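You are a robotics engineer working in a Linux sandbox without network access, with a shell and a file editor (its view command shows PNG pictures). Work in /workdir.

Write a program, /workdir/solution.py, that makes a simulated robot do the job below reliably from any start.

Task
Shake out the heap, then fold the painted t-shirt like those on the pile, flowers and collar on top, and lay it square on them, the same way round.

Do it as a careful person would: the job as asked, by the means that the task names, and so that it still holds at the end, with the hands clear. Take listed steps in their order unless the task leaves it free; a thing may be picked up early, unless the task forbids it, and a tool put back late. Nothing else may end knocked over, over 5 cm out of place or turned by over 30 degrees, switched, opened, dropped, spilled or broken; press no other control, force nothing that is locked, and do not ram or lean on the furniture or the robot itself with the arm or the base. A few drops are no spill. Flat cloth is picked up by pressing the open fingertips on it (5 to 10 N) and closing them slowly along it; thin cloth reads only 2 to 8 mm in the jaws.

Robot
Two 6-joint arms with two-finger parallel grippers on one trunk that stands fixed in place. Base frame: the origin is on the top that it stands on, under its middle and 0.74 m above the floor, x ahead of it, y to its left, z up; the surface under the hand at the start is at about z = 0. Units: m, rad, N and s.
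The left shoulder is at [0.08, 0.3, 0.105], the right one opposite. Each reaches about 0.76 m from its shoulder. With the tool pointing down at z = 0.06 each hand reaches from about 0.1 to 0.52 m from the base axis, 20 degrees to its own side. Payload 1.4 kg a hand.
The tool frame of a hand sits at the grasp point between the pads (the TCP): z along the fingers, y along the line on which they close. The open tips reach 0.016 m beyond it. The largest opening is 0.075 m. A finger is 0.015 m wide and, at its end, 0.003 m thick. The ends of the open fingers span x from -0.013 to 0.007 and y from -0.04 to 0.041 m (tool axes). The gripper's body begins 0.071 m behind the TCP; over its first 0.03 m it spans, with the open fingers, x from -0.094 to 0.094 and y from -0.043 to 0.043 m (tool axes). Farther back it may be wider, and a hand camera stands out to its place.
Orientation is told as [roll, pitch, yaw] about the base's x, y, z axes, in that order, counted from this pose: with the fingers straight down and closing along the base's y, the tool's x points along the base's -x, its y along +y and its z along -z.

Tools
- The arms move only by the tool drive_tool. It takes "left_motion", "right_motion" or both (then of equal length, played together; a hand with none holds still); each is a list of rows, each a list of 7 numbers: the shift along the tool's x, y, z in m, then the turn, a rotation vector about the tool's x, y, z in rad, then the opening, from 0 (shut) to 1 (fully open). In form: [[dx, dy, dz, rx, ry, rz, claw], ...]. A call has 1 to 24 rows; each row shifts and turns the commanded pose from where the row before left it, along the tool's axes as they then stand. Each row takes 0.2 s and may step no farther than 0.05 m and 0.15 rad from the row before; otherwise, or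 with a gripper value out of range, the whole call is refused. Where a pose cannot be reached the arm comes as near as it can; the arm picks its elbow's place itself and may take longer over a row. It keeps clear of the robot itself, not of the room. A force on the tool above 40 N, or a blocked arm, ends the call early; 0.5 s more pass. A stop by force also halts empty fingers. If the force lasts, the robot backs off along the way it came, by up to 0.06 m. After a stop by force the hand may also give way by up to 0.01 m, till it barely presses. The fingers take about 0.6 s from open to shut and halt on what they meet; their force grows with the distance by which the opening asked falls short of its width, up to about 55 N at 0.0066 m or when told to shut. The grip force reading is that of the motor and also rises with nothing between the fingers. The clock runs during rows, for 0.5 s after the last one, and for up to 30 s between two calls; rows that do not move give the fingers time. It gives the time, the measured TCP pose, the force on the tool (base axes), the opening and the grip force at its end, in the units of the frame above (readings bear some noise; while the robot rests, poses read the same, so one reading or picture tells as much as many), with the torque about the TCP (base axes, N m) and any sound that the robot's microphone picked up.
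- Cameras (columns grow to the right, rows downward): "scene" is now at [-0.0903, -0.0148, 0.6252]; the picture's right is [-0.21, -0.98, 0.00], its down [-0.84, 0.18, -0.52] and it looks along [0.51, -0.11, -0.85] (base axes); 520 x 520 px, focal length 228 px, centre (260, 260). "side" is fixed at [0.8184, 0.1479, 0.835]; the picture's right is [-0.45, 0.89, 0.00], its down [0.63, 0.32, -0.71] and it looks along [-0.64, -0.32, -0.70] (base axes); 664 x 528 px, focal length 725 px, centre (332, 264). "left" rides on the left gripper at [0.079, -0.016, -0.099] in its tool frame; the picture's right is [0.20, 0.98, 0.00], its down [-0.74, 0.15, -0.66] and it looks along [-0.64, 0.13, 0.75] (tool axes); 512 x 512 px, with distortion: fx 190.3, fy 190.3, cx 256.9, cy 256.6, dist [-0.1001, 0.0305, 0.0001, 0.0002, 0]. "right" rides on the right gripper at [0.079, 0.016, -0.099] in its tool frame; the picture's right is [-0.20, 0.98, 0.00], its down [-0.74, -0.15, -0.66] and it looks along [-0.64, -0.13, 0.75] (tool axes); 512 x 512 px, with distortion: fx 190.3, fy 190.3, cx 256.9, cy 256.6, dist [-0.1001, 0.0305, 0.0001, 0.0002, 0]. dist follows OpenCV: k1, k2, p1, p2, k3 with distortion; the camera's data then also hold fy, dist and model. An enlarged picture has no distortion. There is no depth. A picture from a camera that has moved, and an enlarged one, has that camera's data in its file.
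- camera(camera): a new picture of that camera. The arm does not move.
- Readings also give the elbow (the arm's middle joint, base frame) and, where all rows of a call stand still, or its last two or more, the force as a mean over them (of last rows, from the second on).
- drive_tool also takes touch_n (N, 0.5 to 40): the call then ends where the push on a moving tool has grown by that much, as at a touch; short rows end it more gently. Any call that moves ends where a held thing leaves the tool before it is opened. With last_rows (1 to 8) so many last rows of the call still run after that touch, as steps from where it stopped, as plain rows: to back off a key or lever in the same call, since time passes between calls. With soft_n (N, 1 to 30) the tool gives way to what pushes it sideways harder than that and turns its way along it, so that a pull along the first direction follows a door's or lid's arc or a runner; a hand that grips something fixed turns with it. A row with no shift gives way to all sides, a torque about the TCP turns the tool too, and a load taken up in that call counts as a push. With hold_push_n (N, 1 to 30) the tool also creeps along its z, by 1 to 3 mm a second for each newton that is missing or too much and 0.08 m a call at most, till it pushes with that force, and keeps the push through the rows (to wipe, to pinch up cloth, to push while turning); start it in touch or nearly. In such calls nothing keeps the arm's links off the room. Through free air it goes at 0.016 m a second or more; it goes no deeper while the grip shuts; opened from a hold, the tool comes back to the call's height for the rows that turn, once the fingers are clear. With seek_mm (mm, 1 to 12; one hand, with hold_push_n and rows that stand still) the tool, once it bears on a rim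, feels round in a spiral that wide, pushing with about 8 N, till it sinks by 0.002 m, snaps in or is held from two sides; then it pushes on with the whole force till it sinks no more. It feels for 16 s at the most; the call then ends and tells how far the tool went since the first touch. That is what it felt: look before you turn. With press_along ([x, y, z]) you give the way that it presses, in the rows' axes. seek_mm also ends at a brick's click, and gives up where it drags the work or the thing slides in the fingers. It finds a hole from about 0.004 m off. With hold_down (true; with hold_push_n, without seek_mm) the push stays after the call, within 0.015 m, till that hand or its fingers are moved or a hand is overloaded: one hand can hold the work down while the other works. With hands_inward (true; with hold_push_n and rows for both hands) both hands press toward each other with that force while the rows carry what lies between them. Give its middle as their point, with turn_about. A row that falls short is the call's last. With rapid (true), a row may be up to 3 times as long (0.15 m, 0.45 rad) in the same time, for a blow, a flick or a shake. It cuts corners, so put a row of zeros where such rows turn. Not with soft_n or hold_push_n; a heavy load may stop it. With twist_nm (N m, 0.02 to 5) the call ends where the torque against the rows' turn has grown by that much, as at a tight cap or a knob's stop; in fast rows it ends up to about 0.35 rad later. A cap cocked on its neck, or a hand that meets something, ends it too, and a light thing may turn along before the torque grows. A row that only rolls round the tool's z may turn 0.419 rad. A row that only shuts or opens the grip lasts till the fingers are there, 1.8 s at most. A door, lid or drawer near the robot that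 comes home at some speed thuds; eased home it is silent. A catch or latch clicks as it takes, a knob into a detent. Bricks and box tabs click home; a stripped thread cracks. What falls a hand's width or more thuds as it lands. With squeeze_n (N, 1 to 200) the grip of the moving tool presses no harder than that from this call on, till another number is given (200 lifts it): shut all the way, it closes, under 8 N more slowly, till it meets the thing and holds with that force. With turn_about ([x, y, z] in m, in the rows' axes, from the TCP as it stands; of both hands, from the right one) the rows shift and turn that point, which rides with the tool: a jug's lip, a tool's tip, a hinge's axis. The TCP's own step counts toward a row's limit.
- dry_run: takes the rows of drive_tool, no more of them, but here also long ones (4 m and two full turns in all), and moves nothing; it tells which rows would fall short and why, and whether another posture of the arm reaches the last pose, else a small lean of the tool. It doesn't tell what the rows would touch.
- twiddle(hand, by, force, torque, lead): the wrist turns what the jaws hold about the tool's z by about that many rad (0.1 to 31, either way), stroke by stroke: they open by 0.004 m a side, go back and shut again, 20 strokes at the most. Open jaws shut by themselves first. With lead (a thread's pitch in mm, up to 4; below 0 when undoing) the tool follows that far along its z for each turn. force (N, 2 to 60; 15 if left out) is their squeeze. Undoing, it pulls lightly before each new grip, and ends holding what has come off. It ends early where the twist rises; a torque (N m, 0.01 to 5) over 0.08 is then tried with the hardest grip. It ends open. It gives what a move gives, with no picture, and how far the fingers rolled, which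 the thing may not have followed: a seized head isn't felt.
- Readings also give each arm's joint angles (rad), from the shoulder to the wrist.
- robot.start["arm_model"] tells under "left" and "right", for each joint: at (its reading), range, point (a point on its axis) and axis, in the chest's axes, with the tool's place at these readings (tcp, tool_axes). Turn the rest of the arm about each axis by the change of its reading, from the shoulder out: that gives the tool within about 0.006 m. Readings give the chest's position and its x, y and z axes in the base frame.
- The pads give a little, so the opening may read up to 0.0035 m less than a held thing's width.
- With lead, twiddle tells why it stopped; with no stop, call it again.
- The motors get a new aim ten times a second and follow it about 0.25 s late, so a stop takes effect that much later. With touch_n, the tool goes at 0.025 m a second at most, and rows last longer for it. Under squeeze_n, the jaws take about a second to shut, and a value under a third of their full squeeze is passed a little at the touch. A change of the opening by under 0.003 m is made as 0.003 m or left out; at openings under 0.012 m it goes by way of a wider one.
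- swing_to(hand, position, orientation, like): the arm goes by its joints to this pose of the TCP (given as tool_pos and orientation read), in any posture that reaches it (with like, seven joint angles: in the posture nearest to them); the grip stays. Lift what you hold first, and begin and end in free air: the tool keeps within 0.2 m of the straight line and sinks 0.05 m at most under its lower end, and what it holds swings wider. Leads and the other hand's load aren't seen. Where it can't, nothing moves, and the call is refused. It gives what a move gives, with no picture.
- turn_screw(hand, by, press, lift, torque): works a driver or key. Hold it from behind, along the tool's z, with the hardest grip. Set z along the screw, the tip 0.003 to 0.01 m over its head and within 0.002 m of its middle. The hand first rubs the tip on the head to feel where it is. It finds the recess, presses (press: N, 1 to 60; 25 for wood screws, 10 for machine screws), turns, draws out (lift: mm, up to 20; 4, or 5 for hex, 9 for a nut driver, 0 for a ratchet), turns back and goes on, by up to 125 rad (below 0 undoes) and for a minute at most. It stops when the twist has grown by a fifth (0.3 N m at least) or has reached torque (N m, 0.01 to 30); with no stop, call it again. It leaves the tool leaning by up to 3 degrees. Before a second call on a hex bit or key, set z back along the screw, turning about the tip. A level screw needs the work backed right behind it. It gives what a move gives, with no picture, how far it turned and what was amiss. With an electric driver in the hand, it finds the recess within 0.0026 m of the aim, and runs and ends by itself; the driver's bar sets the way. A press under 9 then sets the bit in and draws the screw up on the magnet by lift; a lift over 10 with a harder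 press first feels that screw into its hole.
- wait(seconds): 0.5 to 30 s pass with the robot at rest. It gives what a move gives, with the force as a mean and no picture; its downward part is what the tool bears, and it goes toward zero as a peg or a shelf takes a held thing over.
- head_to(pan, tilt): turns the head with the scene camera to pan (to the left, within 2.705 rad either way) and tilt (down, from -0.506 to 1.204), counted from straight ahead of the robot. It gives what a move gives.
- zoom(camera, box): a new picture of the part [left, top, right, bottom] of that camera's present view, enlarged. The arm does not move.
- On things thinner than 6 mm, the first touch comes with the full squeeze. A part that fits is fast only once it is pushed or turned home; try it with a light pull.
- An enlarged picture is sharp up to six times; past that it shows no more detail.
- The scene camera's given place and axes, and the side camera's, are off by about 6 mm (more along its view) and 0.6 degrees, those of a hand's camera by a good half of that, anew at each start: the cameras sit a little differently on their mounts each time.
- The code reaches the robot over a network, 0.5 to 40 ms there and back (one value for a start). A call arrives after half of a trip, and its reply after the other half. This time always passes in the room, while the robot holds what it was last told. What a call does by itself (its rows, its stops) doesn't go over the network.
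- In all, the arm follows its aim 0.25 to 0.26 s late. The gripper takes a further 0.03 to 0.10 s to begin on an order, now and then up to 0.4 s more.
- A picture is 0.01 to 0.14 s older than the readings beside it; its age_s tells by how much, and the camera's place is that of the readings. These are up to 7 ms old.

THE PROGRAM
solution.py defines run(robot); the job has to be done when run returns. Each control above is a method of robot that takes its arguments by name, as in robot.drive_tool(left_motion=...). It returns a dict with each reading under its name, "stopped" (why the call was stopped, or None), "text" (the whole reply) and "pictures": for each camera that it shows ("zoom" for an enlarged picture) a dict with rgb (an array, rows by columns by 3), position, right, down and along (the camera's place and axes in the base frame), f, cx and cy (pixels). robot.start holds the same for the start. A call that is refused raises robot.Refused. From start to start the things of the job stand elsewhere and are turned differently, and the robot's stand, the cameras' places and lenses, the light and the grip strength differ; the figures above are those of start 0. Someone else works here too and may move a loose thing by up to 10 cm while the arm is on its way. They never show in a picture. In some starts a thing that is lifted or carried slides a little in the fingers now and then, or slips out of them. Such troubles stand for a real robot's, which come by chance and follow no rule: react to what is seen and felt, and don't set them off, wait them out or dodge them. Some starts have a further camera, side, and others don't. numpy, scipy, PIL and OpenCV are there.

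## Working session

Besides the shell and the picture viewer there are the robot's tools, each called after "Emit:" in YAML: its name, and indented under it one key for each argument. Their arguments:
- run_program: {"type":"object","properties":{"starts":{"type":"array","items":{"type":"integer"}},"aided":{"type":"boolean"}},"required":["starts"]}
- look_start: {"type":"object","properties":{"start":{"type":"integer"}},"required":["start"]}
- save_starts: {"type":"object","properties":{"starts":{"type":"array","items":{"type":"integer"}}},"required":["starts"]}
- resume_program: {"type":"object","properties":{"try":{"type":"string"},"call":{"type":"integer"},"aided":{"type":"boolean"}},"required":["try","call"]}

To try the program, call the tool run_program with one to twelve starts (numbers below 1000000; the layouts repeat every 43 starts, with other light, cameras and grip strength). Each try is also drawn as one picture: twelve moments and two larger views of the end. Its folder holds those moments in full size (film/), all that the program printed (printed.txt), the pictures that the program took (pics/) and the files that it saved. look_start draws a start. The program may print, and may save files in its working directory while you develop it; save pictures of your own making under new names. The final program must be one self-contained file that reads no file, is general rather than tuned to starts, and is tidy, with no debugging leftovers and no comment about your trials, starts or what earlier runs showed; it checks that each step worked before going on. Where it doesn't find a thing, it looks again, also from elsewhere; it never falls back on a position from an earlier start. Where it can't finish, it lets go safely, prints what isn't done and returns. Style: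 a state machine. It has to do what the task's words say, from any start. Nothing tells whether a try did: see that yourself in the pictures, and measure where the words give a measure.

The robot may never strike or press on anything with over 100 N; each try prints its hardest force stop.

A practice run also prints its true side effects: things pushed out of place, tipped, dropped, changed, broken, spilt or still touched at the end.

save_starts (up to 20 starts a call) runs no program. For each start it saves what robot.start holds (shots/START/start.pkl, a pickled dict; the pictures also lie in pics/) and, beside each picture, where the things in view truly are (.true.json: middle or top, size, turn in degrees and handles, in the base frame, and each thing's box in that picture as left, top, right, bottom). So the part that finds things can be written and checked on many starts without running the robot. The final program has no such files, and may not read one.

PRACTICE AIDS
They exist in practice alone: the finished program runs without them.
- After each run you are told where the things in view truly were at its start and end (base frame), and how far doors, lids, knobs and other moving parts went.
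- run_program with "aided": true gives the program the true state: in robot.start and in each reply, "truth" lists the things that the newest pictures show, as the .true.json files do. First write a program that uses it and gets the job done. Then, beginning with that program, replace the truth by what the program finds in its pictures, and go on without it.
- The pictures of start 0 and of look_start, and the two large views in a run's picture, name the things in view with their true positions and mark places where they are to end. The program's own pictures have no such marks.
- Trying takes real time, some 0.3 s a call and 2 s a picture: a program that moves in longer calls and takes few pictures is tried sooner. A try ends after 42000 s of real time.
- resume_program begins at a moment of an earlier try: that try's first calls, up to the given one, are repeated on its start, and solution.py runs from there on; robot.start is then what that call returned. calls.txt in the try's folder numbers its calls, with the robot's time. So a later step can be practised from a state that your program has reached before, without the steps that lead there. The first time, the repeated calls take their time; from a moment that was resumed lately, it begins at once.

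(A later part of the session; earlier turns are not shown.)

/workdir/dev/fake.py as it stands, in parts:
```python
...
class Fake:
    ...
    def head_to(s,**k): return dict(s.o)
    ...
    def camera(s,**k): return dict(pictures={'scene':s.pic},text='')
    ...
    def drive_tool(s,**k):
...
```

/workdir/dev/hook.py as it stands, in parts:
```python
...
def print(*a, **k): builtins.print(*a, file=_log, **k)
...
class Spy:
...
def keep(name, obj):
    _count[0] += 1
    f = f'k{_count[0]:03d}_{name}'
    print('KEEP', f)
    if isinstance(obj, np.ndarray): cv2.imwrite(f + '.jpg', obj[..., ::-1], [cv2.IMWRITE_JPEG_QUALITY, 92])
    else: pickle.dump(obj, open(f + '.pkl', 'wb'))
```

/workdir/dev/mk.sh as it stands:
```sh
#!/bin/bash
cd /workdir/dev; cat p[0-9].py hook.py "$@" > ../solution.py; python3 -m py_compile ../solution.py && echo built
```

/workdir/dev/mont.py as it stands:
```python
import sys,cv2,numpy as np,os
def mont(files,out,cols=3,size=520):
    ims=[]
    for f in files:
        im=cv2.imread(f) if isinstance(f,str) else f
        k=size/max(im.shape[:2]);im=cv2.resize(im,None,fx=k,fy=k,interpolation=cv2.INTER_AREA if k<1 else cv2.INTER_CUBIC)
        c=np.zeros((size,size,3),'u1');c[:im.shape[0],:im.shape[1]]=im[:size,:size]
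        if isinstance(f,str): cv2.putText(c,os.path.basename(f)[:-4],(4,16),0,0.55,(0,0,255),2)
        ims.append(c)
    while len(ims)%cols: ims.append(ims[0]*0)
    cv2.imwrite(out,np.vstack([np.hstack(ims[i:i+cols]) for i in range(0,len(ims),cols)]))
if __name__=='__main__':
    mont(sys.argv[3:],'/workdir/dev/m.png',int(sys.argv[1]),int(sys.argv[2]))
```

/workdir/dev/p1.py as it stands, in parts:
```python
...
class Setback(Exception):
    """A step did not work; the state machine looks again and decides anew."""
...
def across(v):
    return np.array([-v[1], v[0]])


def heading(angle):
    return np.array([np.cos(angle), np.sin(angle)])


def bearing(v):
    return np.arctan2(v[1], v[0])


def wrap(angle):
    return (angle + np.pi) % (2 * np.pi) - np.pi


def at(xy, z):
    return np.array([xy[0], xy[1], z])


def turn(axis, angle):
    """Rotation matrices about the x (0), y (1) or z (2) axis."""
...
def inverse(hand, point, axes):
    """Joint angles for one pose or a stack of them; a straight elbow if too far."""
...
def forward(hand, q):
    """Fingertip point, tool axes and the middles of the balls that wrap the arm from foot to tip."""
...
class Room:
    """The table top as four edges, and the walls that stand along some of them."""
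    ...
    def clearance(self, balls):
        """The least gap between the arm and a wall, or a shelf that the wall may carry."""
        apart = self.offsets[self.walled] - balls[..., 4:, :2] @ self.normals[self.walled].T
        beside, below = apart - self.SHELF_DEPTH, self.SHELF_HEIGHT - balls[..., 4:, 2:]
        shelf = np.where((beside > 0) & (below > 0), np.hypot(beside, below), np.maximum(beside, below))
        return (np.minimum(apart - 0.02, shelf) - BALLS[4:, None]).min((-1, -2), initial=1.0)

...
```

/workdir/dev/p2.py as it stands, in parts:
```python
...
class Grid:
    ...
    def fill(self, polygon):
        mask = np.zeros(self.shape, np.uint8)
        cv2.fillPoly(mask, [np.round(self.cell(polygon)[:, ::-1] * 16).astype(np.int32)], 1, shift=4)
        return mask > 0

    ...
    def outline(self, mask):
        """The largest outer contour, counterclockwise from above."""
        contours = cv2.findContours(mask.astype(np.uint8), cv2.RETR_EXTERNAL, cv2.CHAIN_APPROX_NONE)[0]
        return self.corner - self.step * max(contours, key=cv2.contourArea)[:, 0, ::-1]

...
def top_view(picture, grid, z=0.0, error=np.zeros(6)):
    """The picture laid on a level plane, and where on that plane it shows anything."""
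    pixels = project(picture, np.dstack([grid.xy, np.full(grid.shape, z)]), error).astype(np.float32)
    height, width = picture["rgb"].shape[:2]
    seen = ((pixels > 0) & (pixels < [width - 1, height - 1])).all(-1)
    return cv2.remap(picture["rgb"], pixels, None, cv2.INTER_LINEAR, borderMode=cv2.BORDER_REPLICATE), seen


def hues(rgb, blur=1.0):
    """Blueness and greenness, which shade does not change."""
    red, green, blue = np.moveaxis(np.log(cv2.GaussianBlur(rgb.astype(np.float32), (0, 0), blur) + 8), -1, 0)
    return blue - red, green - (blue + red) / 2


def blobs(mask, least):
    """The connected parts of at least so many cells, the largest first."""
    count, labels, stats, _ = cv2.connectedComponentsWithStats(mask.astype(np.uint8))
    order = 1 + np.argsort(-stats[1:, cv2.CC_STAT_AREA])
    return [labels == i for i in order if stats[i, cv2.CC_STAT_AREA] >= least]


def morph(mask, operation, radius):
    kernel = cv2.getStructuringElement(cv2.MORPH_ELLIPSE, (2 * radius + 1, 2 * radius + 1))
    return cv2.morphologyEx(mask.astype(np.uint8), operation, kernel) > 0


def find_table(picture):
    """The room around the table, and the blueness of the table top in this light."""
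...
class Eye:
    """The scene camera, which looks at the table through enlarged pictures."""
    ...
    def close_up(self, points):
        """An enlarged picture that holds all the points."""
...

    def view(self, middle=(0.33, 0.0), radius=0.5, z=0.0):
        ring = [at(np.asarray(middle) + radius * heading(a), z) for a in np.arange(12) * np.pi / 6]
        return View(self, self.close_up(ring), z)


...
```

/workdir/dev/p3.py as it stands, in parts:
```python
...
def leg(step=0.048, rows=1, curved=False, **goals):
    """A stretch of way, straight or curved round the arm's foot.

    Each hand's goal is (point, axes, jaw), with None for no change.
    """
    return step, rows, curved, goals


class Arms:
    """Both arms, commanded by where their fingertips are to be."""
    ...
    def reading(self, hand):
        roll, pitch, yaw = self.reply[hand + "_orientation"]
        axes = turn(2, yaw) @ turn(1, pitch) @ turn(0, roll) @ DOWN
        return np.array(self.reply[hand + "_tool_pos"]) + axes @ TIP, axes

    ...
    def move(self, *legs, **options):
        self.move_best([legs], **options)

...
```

View /workdir/dev/m.png

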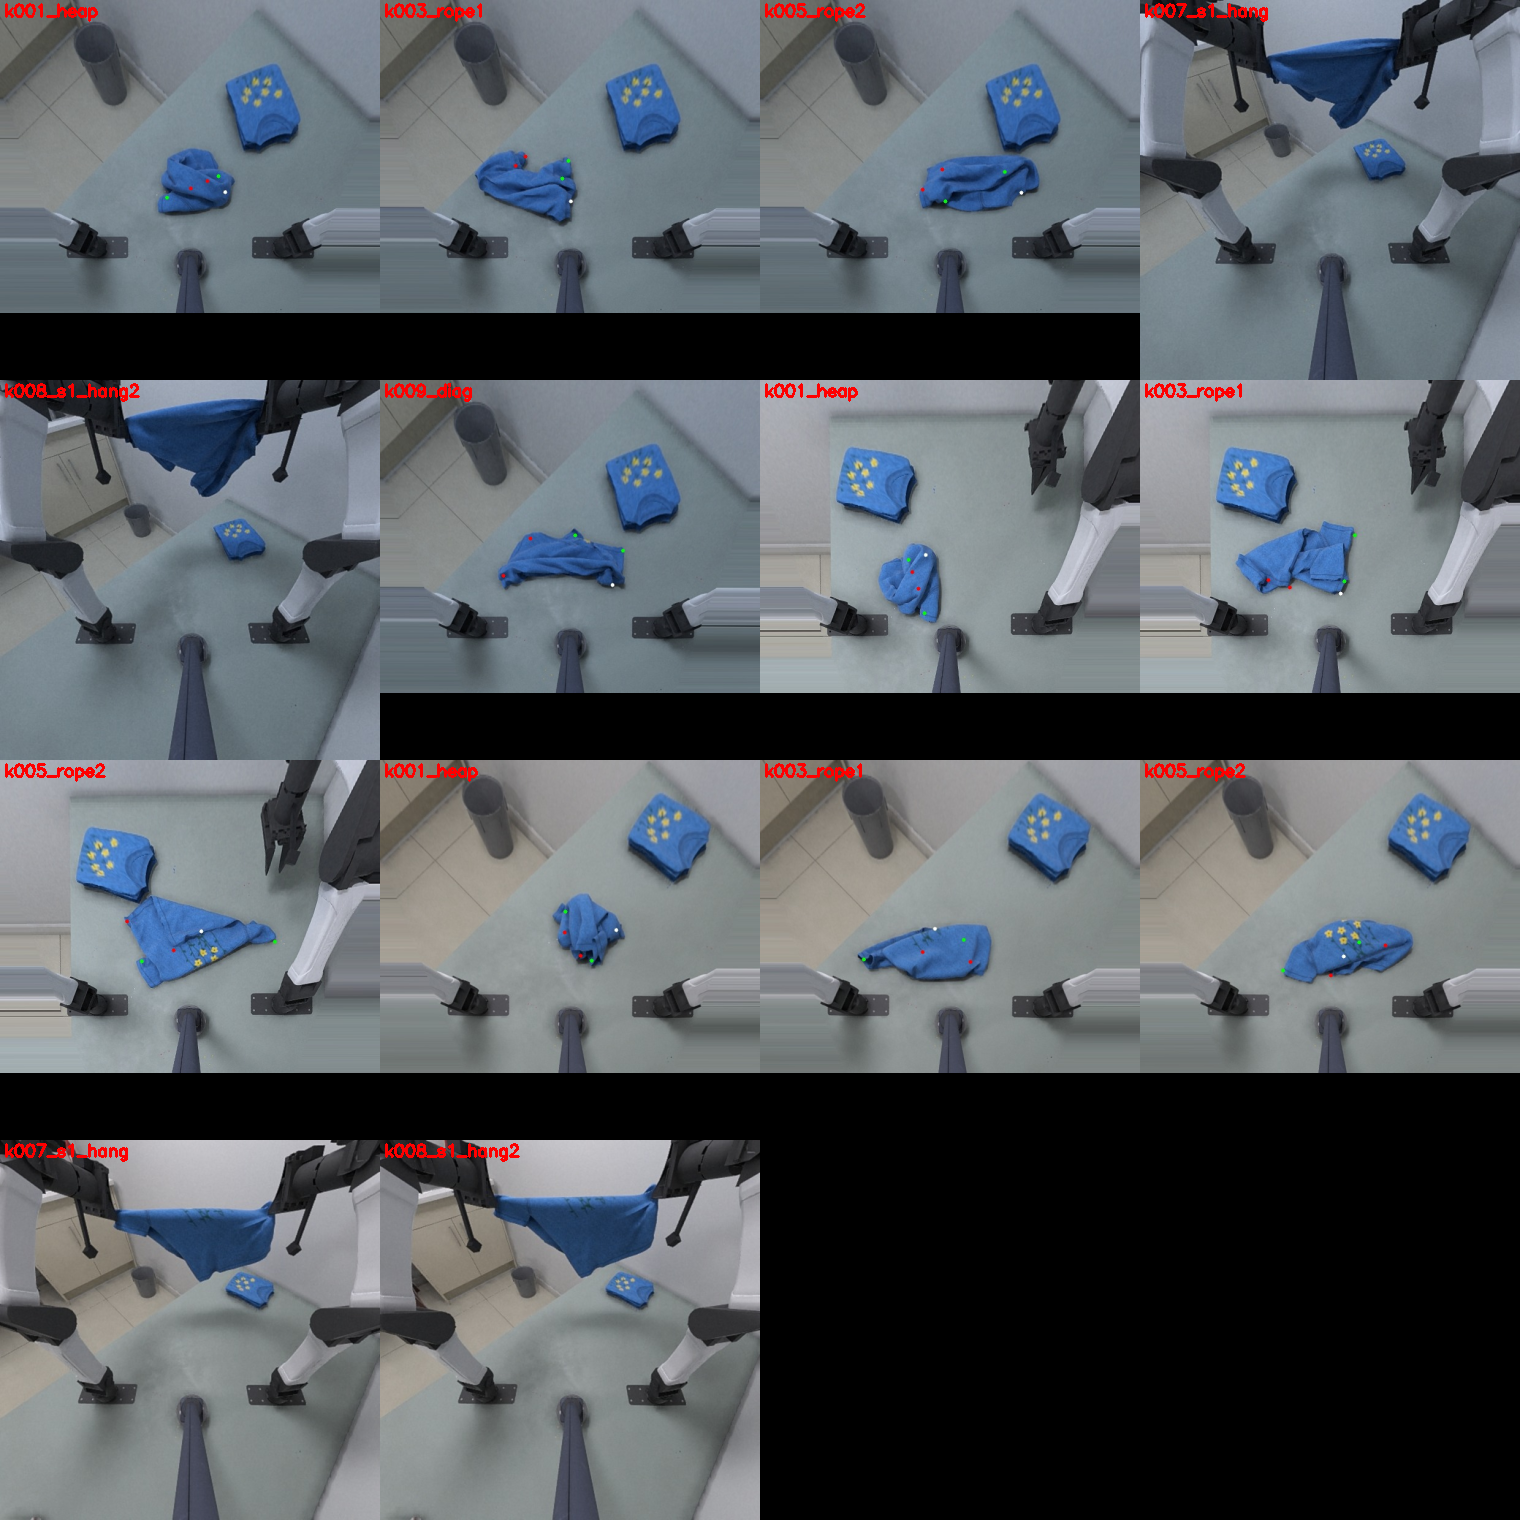

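```bash
cd /workdir/dev; cat > e4.py <<'E'
def run(robot):
    robot=Spy(robot)
    eye=Eye(robot);room=eye.room
    print('ROOM',room.normals.round(3).tolist(),room.offsets,room.walled)
    arms=Arms(robot,Room(room.normals,room.offsets+5,room.walled))
    def goq(qs):
        way=[(*forward('right',np.array(q))[:2],0.0) for q in qs]
        rows=arms.rows({'right':way},0.0499,0.149)['right']
        for f in range(0,len(rows),24):
            arms.reply=robot.drive_tool(right_motion=rows[f:f+24])
            if arms.reply['stopped'] or 'out of reach' in arms.reply['text']:
                arms.sent['right']=arms.reading('right');return False
        arms.sent['right']=way[-1][:2]
        return 'leant' not in arms.reply['text']
    def qnow(): return inverse('right',*arms.sent['right'])
    arms.move(leg(left=([0.2,0.45,0.1],None,None)))
    def Q(sw,q2,fore): return np.array([sw,q2,fore-q2,min(1.2,2.3-fore),0,0])
    goq(np.linspace(qnow(),Q(0.3,0.7,1.6),10))
    for fore in (1.7,1.3,0.95):
        for sw in (0.6,0.35,0.15,0.0):
            q2s=np.arange(min(0.7,fore-0.55),-0.45,-0.07)
            goq(np.linspace(qnow(),Q(0.6,q2s[0],fore),5));goq(np.linspace(qnow(),Q(sw,q2s[0],fore),5))
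            done=[]
            for q2 in q2s:
                ok=goq([Q(sw,q2,fore)]);done.append(q2)
                q=inverse('right',*arms.reading('right'))
                if not ok: break
            b=forward('right',q)[2]
            print('PROBE',fore,sw,'free' if ok else 'HIT',q[:3],'hump',b[4],'clear',round(room.clearance(b),3))
            goq([Q(sw,q2,fore) for q2 in done[::-1]])
    robot.head_to(pan=-1.2,tilt=0.5);keep('shelf',robot.camera(camera='scene')['pictures']['scene'])
E
./mk.sh e4.py; python3 fake.py 2; tail -3 /tmp/fake_start2/log.txt|cut -c1-150; python3 - <<'E'
import pickle
exec(open('p1.py').read());exec(open('p2.py').read())
for s in (2,3,4,5,6,8,9,10,12,14,21,22,24,25,26,27,28,29,30,31,11,13):
    d=pickle.load(open(f'../shots/{s}/start.pkl','rb'));r,_=find_table(d['pictures']['scene'])
    import json
    t=json.load(open(f'../shots/{s}/pics/000_scene.true.json'))['things']
    print(s,round(np.degrees(bearing(r.normals[0])),1),r.offsets.round(3),[x['centre'][:2] for x in t if x['centre'][2]>0.3])
E
```

```text
built
  [228 drive_tool wall 0 dt 3.1 t 224.2] R [0.5242, -0.3, 0.3711] F[0.2, 0.1, 0.7] w 0.003
  [229 head_to wall 0 dt 0.0 t 224.2]
KEEP k001_shelf
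2 0.0 [0.765 0.405 0.405 0.45 ] [[0.412, -0.405]]
3 1.0 [0.76  0.38  0.265 0.455] []
4 0.0 [0.755 0.39  0.46  0.44 ] []
5 0.5 [0.74  0.385 0.4   0.445] []
6 1.5 [0.785 0.4   0.405 0.445] [[0.412, -0.405]]
8 0.5 [0.765 0.4   0.42  0.445] []
9 1.5 [0.76 0.4  0.53 0.43] []
10 0.5 [0.75  0.395 0.595 0.435] []
12 1.0 [0.735 0.395 0.59  0.44 ] []
14 0.0 [0.745 0.395 0.325 0.44 ] []
21 1.0 [0.79  0.405 0.52  0.45 ] []
22 0.0 [0.765 0.385 0.41  0.455] []
24 1.0 [0.745 0.395 0.5   0.425] []
25 1.5 [0.77  0.395 0.28  0.445] [[0.412, -0.405]]
26 1.5 [0.74  0.385 0.465 0.445] [[0.412, -0.405]]
27 0.0 [0.735 0.395 0.305 0.435] []
28 0.5 [0.755 0.4   0.425 0.435] [[0.412, -0.405]]
29 0.5 [0.79  0.405 0.51  0.455] []
30 1.0 [0.76  0.395 0.475 0.455] []
31 0.5 [0.755 0.395 0.455 0.45 ] []
11 44.5 [0.81  0.245 0.45  0.6  ] []
13 45.0 [0.71  0.235 0.545 0.615] []
```

Emit:
run_program:
  starts: [2,9,26]

```text
start 2: the program ran to its end; ended at 177 s after 167 calls; force stops 0; side effects: none; picture: runs/012_start2/film.png
truly, at the start (base frame, m): painted t-shirt middle [0.194, 0.111, 0.028], its own corners (two of the hem, then the upper outer ends) [[0.149, 0.063, 0.002], [0.24, 0.049, 0.002], [0.278, 0.064, 0.001], [0.101, 0.109, 0.001]], the middle of its top edge [0.258, 0.19, 0.002], 20% lying open; folded blue t-shirt middle [0.542, 0.139, 0.031], turned 162.0 degrees; folded blue t-shirt middle [0.546, 0.131, 0.01], turned 159.0 degrees; pink painted ornament middle [0.412, -0.405, 0.56], turned -110.0 degrees
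truly, at the end (base frame, m): painted t-shirt middle [0.194, 0.111, 0.028], its own corners (two of the hem, then the upper outer ends) [[0.149, 0.063, 0.002], [0.24, 0.049, 0.002], [0.278, 0.064, 0.001], [0.101, 0.109, 0.001]], the middle of its top edge [0.258, 0.19, 0.002], 20% lying open; teal painted ornament middle [0.522, -0.405, 0.59], turned 180.0 degrees; pink painted ornament middle [0.412, -0.405, 0.56], turned -110.0 degrees

start 9: the program ran to its end; ended at 167 s after 158 calls; force stops 0; side effects: none; picture: runs/012_start9/film.png
truly, at the start (base frame, m): painted t-shirt middle [0.186, 0.112, 0.027], its own corners (two of the hem, then the upper outer ends) [[0.179, 0.104, 0.001], [0.234, 0.123, 0.001], [0.273, 0.135, 0.002], [0.099, 0.084, 0.001]], the middle of its top edge [0.289, 0.08, 0.003], 24% lying open; folded blue t-shirt middle [0.496, 0.227, 0.031], turned 166.0 degrees; folded blue t-shirt middle [0.5, 0.221, 0.01], turned 164.0 degrees
truly, at the end (base frame, m): painted t-shirt middle [0.186, 0.112, 0.027], its own corners (two of the hem, then the upper outer ends) [[0.179, 0.104, 0.001], [0.234, 0.123, 0.001], [0.273, 0.135, 0.002], [0.099, 0.084, 0.001]], the middle of its top edge [0.289, 0.08, 0.003], 24% lying open; teal painted ornament middle [0.522, -0.405, 0.59], turned 180.0 degrees; pink painted ornament middle [0.412, -0.405, 0.56], turned -110.0 degrees; folded blue t-shirt middle [0.496, 0.227, 0.031], turned 166.0 degrees; folded blue t-shirt middle [0.5, 0.221, 0.01], turned 164.0 degrees

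start 26: the program ran to its end; ended at 142 s after 136 calls; force stops 0; side effects: none; picture: runs/012_start26/film.png
truly, at the start (base frame, m): painted t-shirt middle [0.185, 0.116, 0.027], its own corners (two of the hem, then the upper outer ends) [[0.176, 0.111, 0.001], [0.235, 0.114, 0.001], [0.275, 0.115, 0.002], [0.093, 0.114, 0.001]], the middle of its top edge [0.275, 0.058, 0.003], 24% lying open; folded blue t-shirt middle [0.549, 0.212, 0.031], turned 178.0 degrees; folded blue t-shirt middle [0.555, 0.206, 0.01], turned 176.0 degrees; pink painted ornament middle [0.412, -0.405, 0.56], turned -110.0 degrees
truly, at the end (base frame, m): painted t-shirt middle [0.185, 0.116, 0.027], its own corners (two of the hem, then the upper outer ends) [[0.176, 0.111, 0.001], [0.235, 0.114, 0.001], [0.275, 0.115, 0.002], [0.093, 0.114, 0.001]], the middle of its top edge [0.275, 0.058, 0.003], 24% lying open; teal painted ornament middle [0.522, -0.405, 0.59], turned 180.0 degrees; pink painted ornament middle [0.412, -0.405, 0.56], turned -110.0 degrees; folded blue t-shirt middle [0.549, 0.212, 0.031], turned 178.0 degrees; folded blue t-shirt middle [0.555, 0.206, 0.01], turned 176.0 degrees
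```

```bash
cd /workdir/runs; for s in 2 26; do grep 'PROBE\|ROOM' 012_start$s/log.txt | cut -c1-150; done; grep -o 'the right [a-z ]* leant[^,]*, up to [0-9]* N' 012_start*/log.txt | sort | uniq -c | head -8; python3 -c "
import pickle,cv2
p=pickle.load(open('012_start2/k001_shelf.pkl','rb'));cv2.imwrite('../dev/m.png',cv2.resize(p['rgb'][...,::-1],None,fx=1.5,fy=1.5));print({k:v for k,v in p.items() if k!='rgb'})"
```

```text
ROOM [[1.0, 0.0], [0.0, 1.0], [-1.0, 0.0], [-0.0, -1.0]] [0.765 0.405 0.305 0.45 ] [ True False False  True]
PROBE 1.7 0.6 free [ 0.603 -0.416  2.117] hump [-0.007 -0.346  0.386] clear -0.001
PROBE 1.7 0.35 free [ 0.352 -0.415  2.114] hump [-0.016 -0.328  0.386] clear -0.001
PROBE 1.7 0.15 free [ 0.154 -0.418  2.117] hump [-0.021 -0.313  0.386] clear 0.004
PROBE 1.7 0.0 HIT [0.005 0.177 1.567] hump [ 0.133 -0.3    0.404] clear -0.003
PROBE 1.3 0.6 HIT [ 0.6   -0.165  1.511] hump [ 0.033 -0.318  0.404] clear -0.015
PROBE 1.3 0.35 HIT [ 0.351 -0.108  1.443] hump [ 0.043 -0.306  0.406] clear -0.009
PROBE 1.3 0.15 HIT [0.153 0.032 1.307] hump [ 0.079 -0.297  0.408] clear -0.003
PROBE 1.3 0.0 HIT [-0.004  0.393  0.926] hump [ 0.171 -0.3    0.388] clear -0.014
PROBE 0.95 0.6 HIT [ 0.603 -0.042  1.034] hump [ 0.049 -0.307  0.402] clear -0.007
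PROBE 0.95 0.35 HIT [0.355 0.022 0.933] hump [ 0.062 -0.299  0.402] clear -0.001
PROBE 0.95 0.15 HIT [0.154 0.16  0.792] hump [ 0.099 -0.294  0.398] clear 0.001
PROBE 0.95 0.0 HIT [-0.002  0.401  0.548] hump [ 0.16  -0.3    0.381] clear -0.015
ROOM [[1.0, 0.009], [-0.009, 1.0], [-1.0, -0.009], [0.009, -1.0]] [0.74  0.385 0.215 0.44 ] [ True False False  True]
PROBE 1.7 0.6 HIT [ 0.591 -0.33   2.043] hump [ 0.01  -0.333  0.394] clear -0.009
PROBE 1.7 0.35 free [ 0.347 -0.417  2.114] hump [-0.017 -0.328  0.386] clear -0.001
PROBE 1.7 0.15 HIT [ 0.146 -0.188  1.892] hump [ 0.036 -0.303  0.404] clear -0.012
PROBE 1.7 0.0 HIT [ 0.14  -0.185  1.892] hump [ 0.037 -0.303  0.404] clear -0.012
PROBE 1.3 0.6 HIT [ 0.16  -0.189  1.891] hump [ 0.036 -0.304  0.404] clear -0.013
PROBE 1.3 0.35 HIT [ 0.368 -0.032  1.34 ] hump [ 0.061 -0.3    0.407] clear -0.013
PROBE 1.3 0.15 HIT [0.151 0.097 1.224] hump [ 0.095 -0.295  0.407] clear -0.009
PROBE 1.3 0.0 HIT [0.008 0.444 0.911] hump [ 0.185 -0.299  0.382] clear -0.024
PROBE 0.95 0.6 HIT [0.592 0.018 0.935] hump [ 0.061 -0.299  0.402] clear -0.008
PROBE 0.95 0.35 HIT [0.352 0.068 0.9  ] hump [ 0.074 -0.295  0.401] clear -0.005
PROBE 0.95 0.15 HIT [0.152 0.217 0.737] hump [ 0.113 -0.292  0.395] clear -0.009
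PROBE 0.95 0.0 HIT [0.063 0.411 0.522] hump [ 0.161 -0.294  0.379] clear -0.017
      2 012_start2/log.txt:the right forearm leant on something, up to 12 N
      2 012_start2/log.txt:the right forearm leant on something, up to 13 N
      1 012_start2/log.txt:the right forearm leant on something, up to 14 N
      1 012_start2/log.txt:the right forearm leant on something, up to 16 N
      2 012_start2/log.txt:the right forearm leant on something, up to 17 N
      1 012_start2/log.txt:the right forearm leant on something, up to 18 N
      1 012_start2/log.txt:the right forearm leant on something, up to 20 N
      3 012_start2/log.txt:the right forearm leant on something, up to 23 N
{'position': array([-0.1251, -0.0895,  0.6699]), 'right': array([-0.9319, -0.3627,  0.    ]), 'down': array([-0.174 ,  0.4471, -0.8774]), 'along': array([ 0.3182, -0.8177, -0.4798]), 'f': 195.2, 'cx': 260.0, 'cy': 260.0, 'age_s': 0.033}
```

View /workdir/dev/m.png

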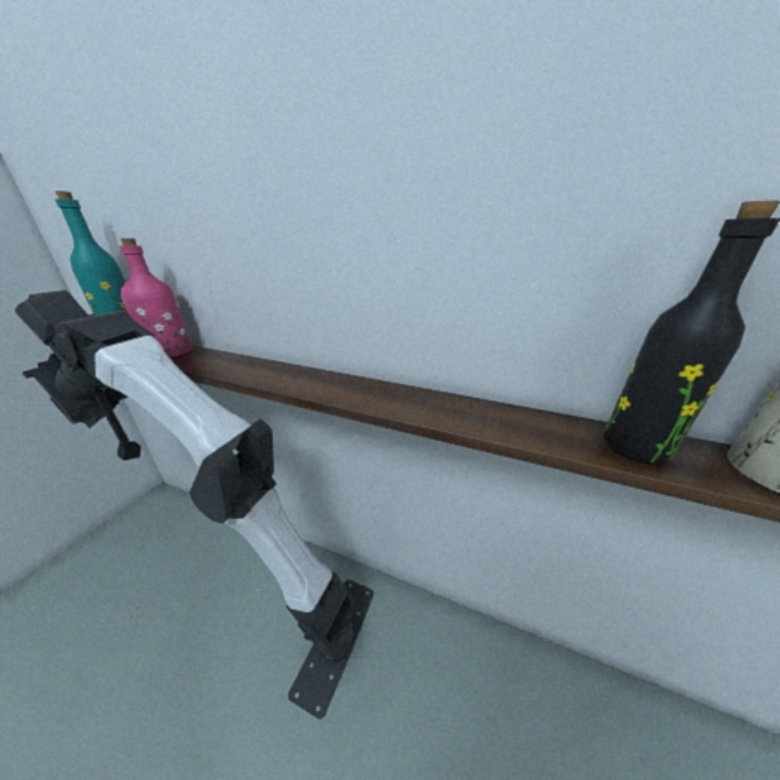

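```bash
cd /workdir/dev; python3 - <<'E'
s=open('p2.py').read()
a=s.index('    def view(self')
s=s[:a]+'''    def view(self, middle=(0.33, 0.0), radius=0.5):
        ring = [at(np.asarray(middle) + radius * heading(a), 0) for a in np.arange(12) * np.pi / 6]
        return View(self, self.close_up(ring))

    def onto_table(self, points):
        """Where raised points seem to lie on the table."""
        camera = self.whole["position"] + self.error[3:]
        return (camera + (points - camera) * camera[2] / (camera[2] - points[..., 2:]))[..., :2]

    def at_height(self, xy, z):
        """Where things at a height are that seem to lie on the table at xy."""
        camera = self.whole["position"] + self.error[3:]
        return camera[:2] + (xy - camera[:2]) * (1 - z / camera[2])


class View:
    """One picture laid on the table, split into cloth and painted flowers."""

    def __init__(self, eye, picture):
        self.grid, self.picture = eye.GRID, picture
        self.rgb, self.seen = top_view(picture, self.grid, 0.0, eye.error)
        blue, green = hues(self.rgb, 0.7)
        blue -= eye.table_blue
        cloth = morph(self.seen & (blue > 0.47), cv2.MORPH_OPEN, 1)
        self.yellow = self.seen & (blue < -0.25) & (green > 0.08) & morph(cloth, cv2.MORPH_DILATE, 6)
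        self.cloth = ndimage.binary_fill_holes(morph(cloth | self.yellow, cv2.MORPH_CLOSE, 2))
        self.flowers = np.array([self.grid.xy[part].mean(0) for part in blobs(self.yellow, 8)]).reshape(-1, 2)


class Pile:
    """The folded shirts: a box whose own y axis points to the collar."""
    HEIGHT = 0.042

    def __init__(self, eye, view):
        self.eye = eye
        fits = []
        for part in blobs(view.cloth, 5000):
            flowers = eye.at_height(view.grid.xy[part & view.yellow], self.HEIGHT)
            if len(flowers) > 100:
                fits.append((*self.fit(view.grid, part), flowers))
        if not fits or min(fit[0] for fit in fits) > 0.007:
            raise Setback("the pile is not to be seen")
        _, (x, y, angle, width, length), flowers = min(fits, key=lambda fit: fit[0])
        if width > length:
            angle, width, length = angle + np.pi / 2, length, width
        self.middle, self.size = np.array([x, y]), np.array([width, length])
        self.angle = angle + np.pi * ((flowers.mean(0) - self.middle) @ across(heading(angle)) > 0)
        self.flowers = (flowers[::3] - self.middle) @ self.axes

    @property
    def axes(self):
        return turn(2, self.angle)[:2, :2]

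    def shadow(self, x, y, angle, width, length):
        """Where the box's eight corners seem to lie on the table."""
        corners = np.array([[1, 1], [-1, 1], [-1, -1], [1, -1]]) * [width / 2, length / 2] @ turn(2, angle)[:2, :2].T + [x, y]
        return np.vstack([self.eye.onto_table(np.c_[corners, np.full(4, z)]) for z in (0.006, self.HEIGHT - 0.006)])

    def fit(self, grid, part):
        rim = grid.outline(part)[::3]
        (x, y), (width, length), degrees = cv2.minAreaRect(self.eye.at_height(rim, self.HEIGHT / 2).astype(np.float32))

        def misfit(box):
            ways = np.array([heading(box[2] + k * np.pi / 2) for k in range(4)])
            return (rim @ ways.T - (self.shadow(*box) @ ways.T).max(0)).max(1)

        box = least_squares(misfit, [x, y, np.radians(degrees), width, length], loss="cauchy", f_scale=0.002, max_nfev=25).x
        return np.abs(misfit(box)).mean(), box

    def mask(self, grid):
        points = self.shadow(*self.middle, self.angle, *(self.size + 0.022))
        return grid.fill(cv2.convexHull(points.astype(np.float32))[:, 0])

    def distance(self, xy):
        """How far points lie from the pile; below zero on it."""
        return (np.abs((np.asarray(xy)[..., :2] - self.middle) @ self.axes) - self.size / 2).max(-1)
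'''
open('p2.py','w').write(s)
E
cat > lib.py <<'E'
import pickle,sys,glob,json,os
for f in sorted(glob.glob('/workdir/dev/p[0-9].py')): exec(open(f).read())
from mont import mont
np.set_printoptions(precision=3,suppress=True,linewidth=200)
def mkeye(run):
    d=pickle.load(open(run+'/cal.pkl','rb'));e=Eye.__new__(Eye)
    e.error,e.table_blue,e.whole=d['err'],d['tb'],d['whole'];r=d['room'];e.room=Room(r['normals'],r['offsets'],r['walled'])
    return e
def load(f): return pickle.load(open(f,'rb'))
E
cat > t10.py <<'E'
from lib import *
ims=[]
for r in sorted(glob.glob('../runs/011_*')):
    e=mkeye(r);d=load(r+'/k002_heap.pkl');v=View(e,d['pic']);p=Pile(e,v)
    t=max([t for t in d['truth'] if t['name'].startswith('folded')],key=lambda t:t['centre'][2])
    print(r,(p.middle-t['centre'][:2])*1000,round(np.degrees(wrap(p.angle-np.radians(t['yaw']))),1),p.size,p.flowers.mean(0),len(v.flowers))
    im=v.rgb[...,::-1].copy()
    for m,c in((v.cloth,(0,0,255)),(v.yellow,(0,0,0)),(p.mask(v.grid),(0,255,0))):
        cv2.drawContours(im,cv2.findContours(m.astype('u1'),0,1)[0],-1,c,1)
    ims.append(im[30:430,100:560])
mont(ims,'m.png',3,460)
E
python3 t10.py
```

```text
Traceback (most recent call last):
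  File "/workdir/dev/t10.py", line 5, in <module>
    t=max([t for t in d['truth'] if t['name'].startswith('folded')],key=lambda t:t['centre'][2])
ValueError: max() iterable argument is empty
```

View /workdir/dev/m.png

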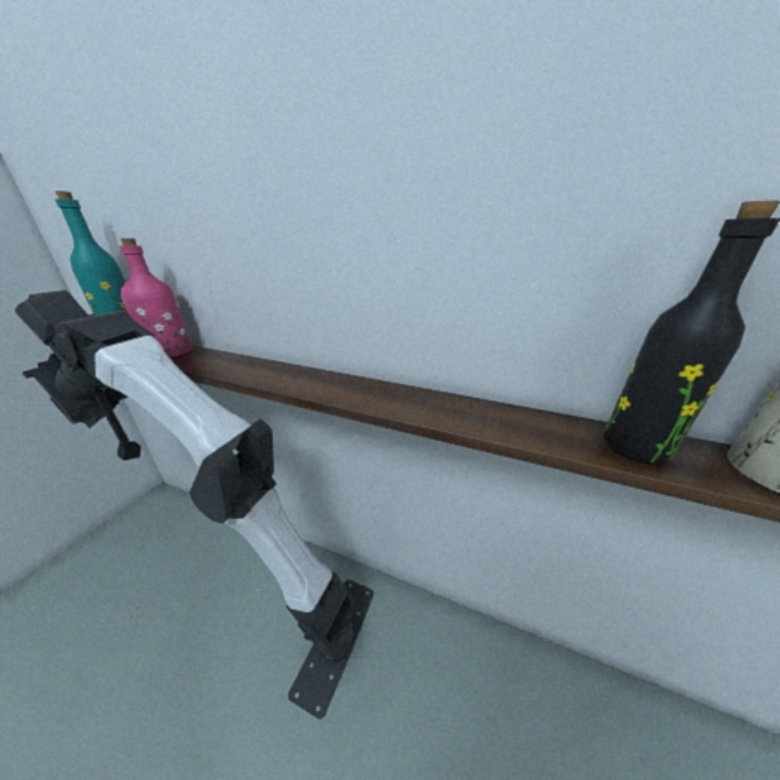

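```bash
cd /workdir/dev; cat >> lib.py <<'E'
def start_of(r): return int(r.rstrip('/').split('start')[-1])
def true_pile(s): return max([t for t in json.load(open(f'/workdir/shots/{s}/pics/000_scene.true.json'))['things'] if t['name'].startswith('folded')],key=lambda t:t['centre'][2])
E
sed -i "s/^    t=max.*/    t=true_pile(start_of(r))/" t10.py; python3 t10.py
```

```text
../runs/011_start0 [-0.45 -8.35] -0.2 [0.164 0.21 ] [ 0.007 -0.038] 7
../runs/011_start16 [14.353 -1.417] 0.9 [0.166 0.213] [ 0.006 -0.038] 7
../runs/011_start2 [-1.02  -0.137] 0.0 [0.163 0.207] [ 0.006 -0.037] 7
../runs/011_start3 [ 3.249 -5.375] 2.1 [0.16  0.205] [ 0.006 -0.036] 7
../runs/011_start7 [ 0.255 -8.582] 1.3 [0.165 0.21 ] [ 0.005 -0.036] 7
../runs/011_start9 [8.162 4.619] 2.0 [0.162 0.208] [ 0.006 -0.037] 7
```

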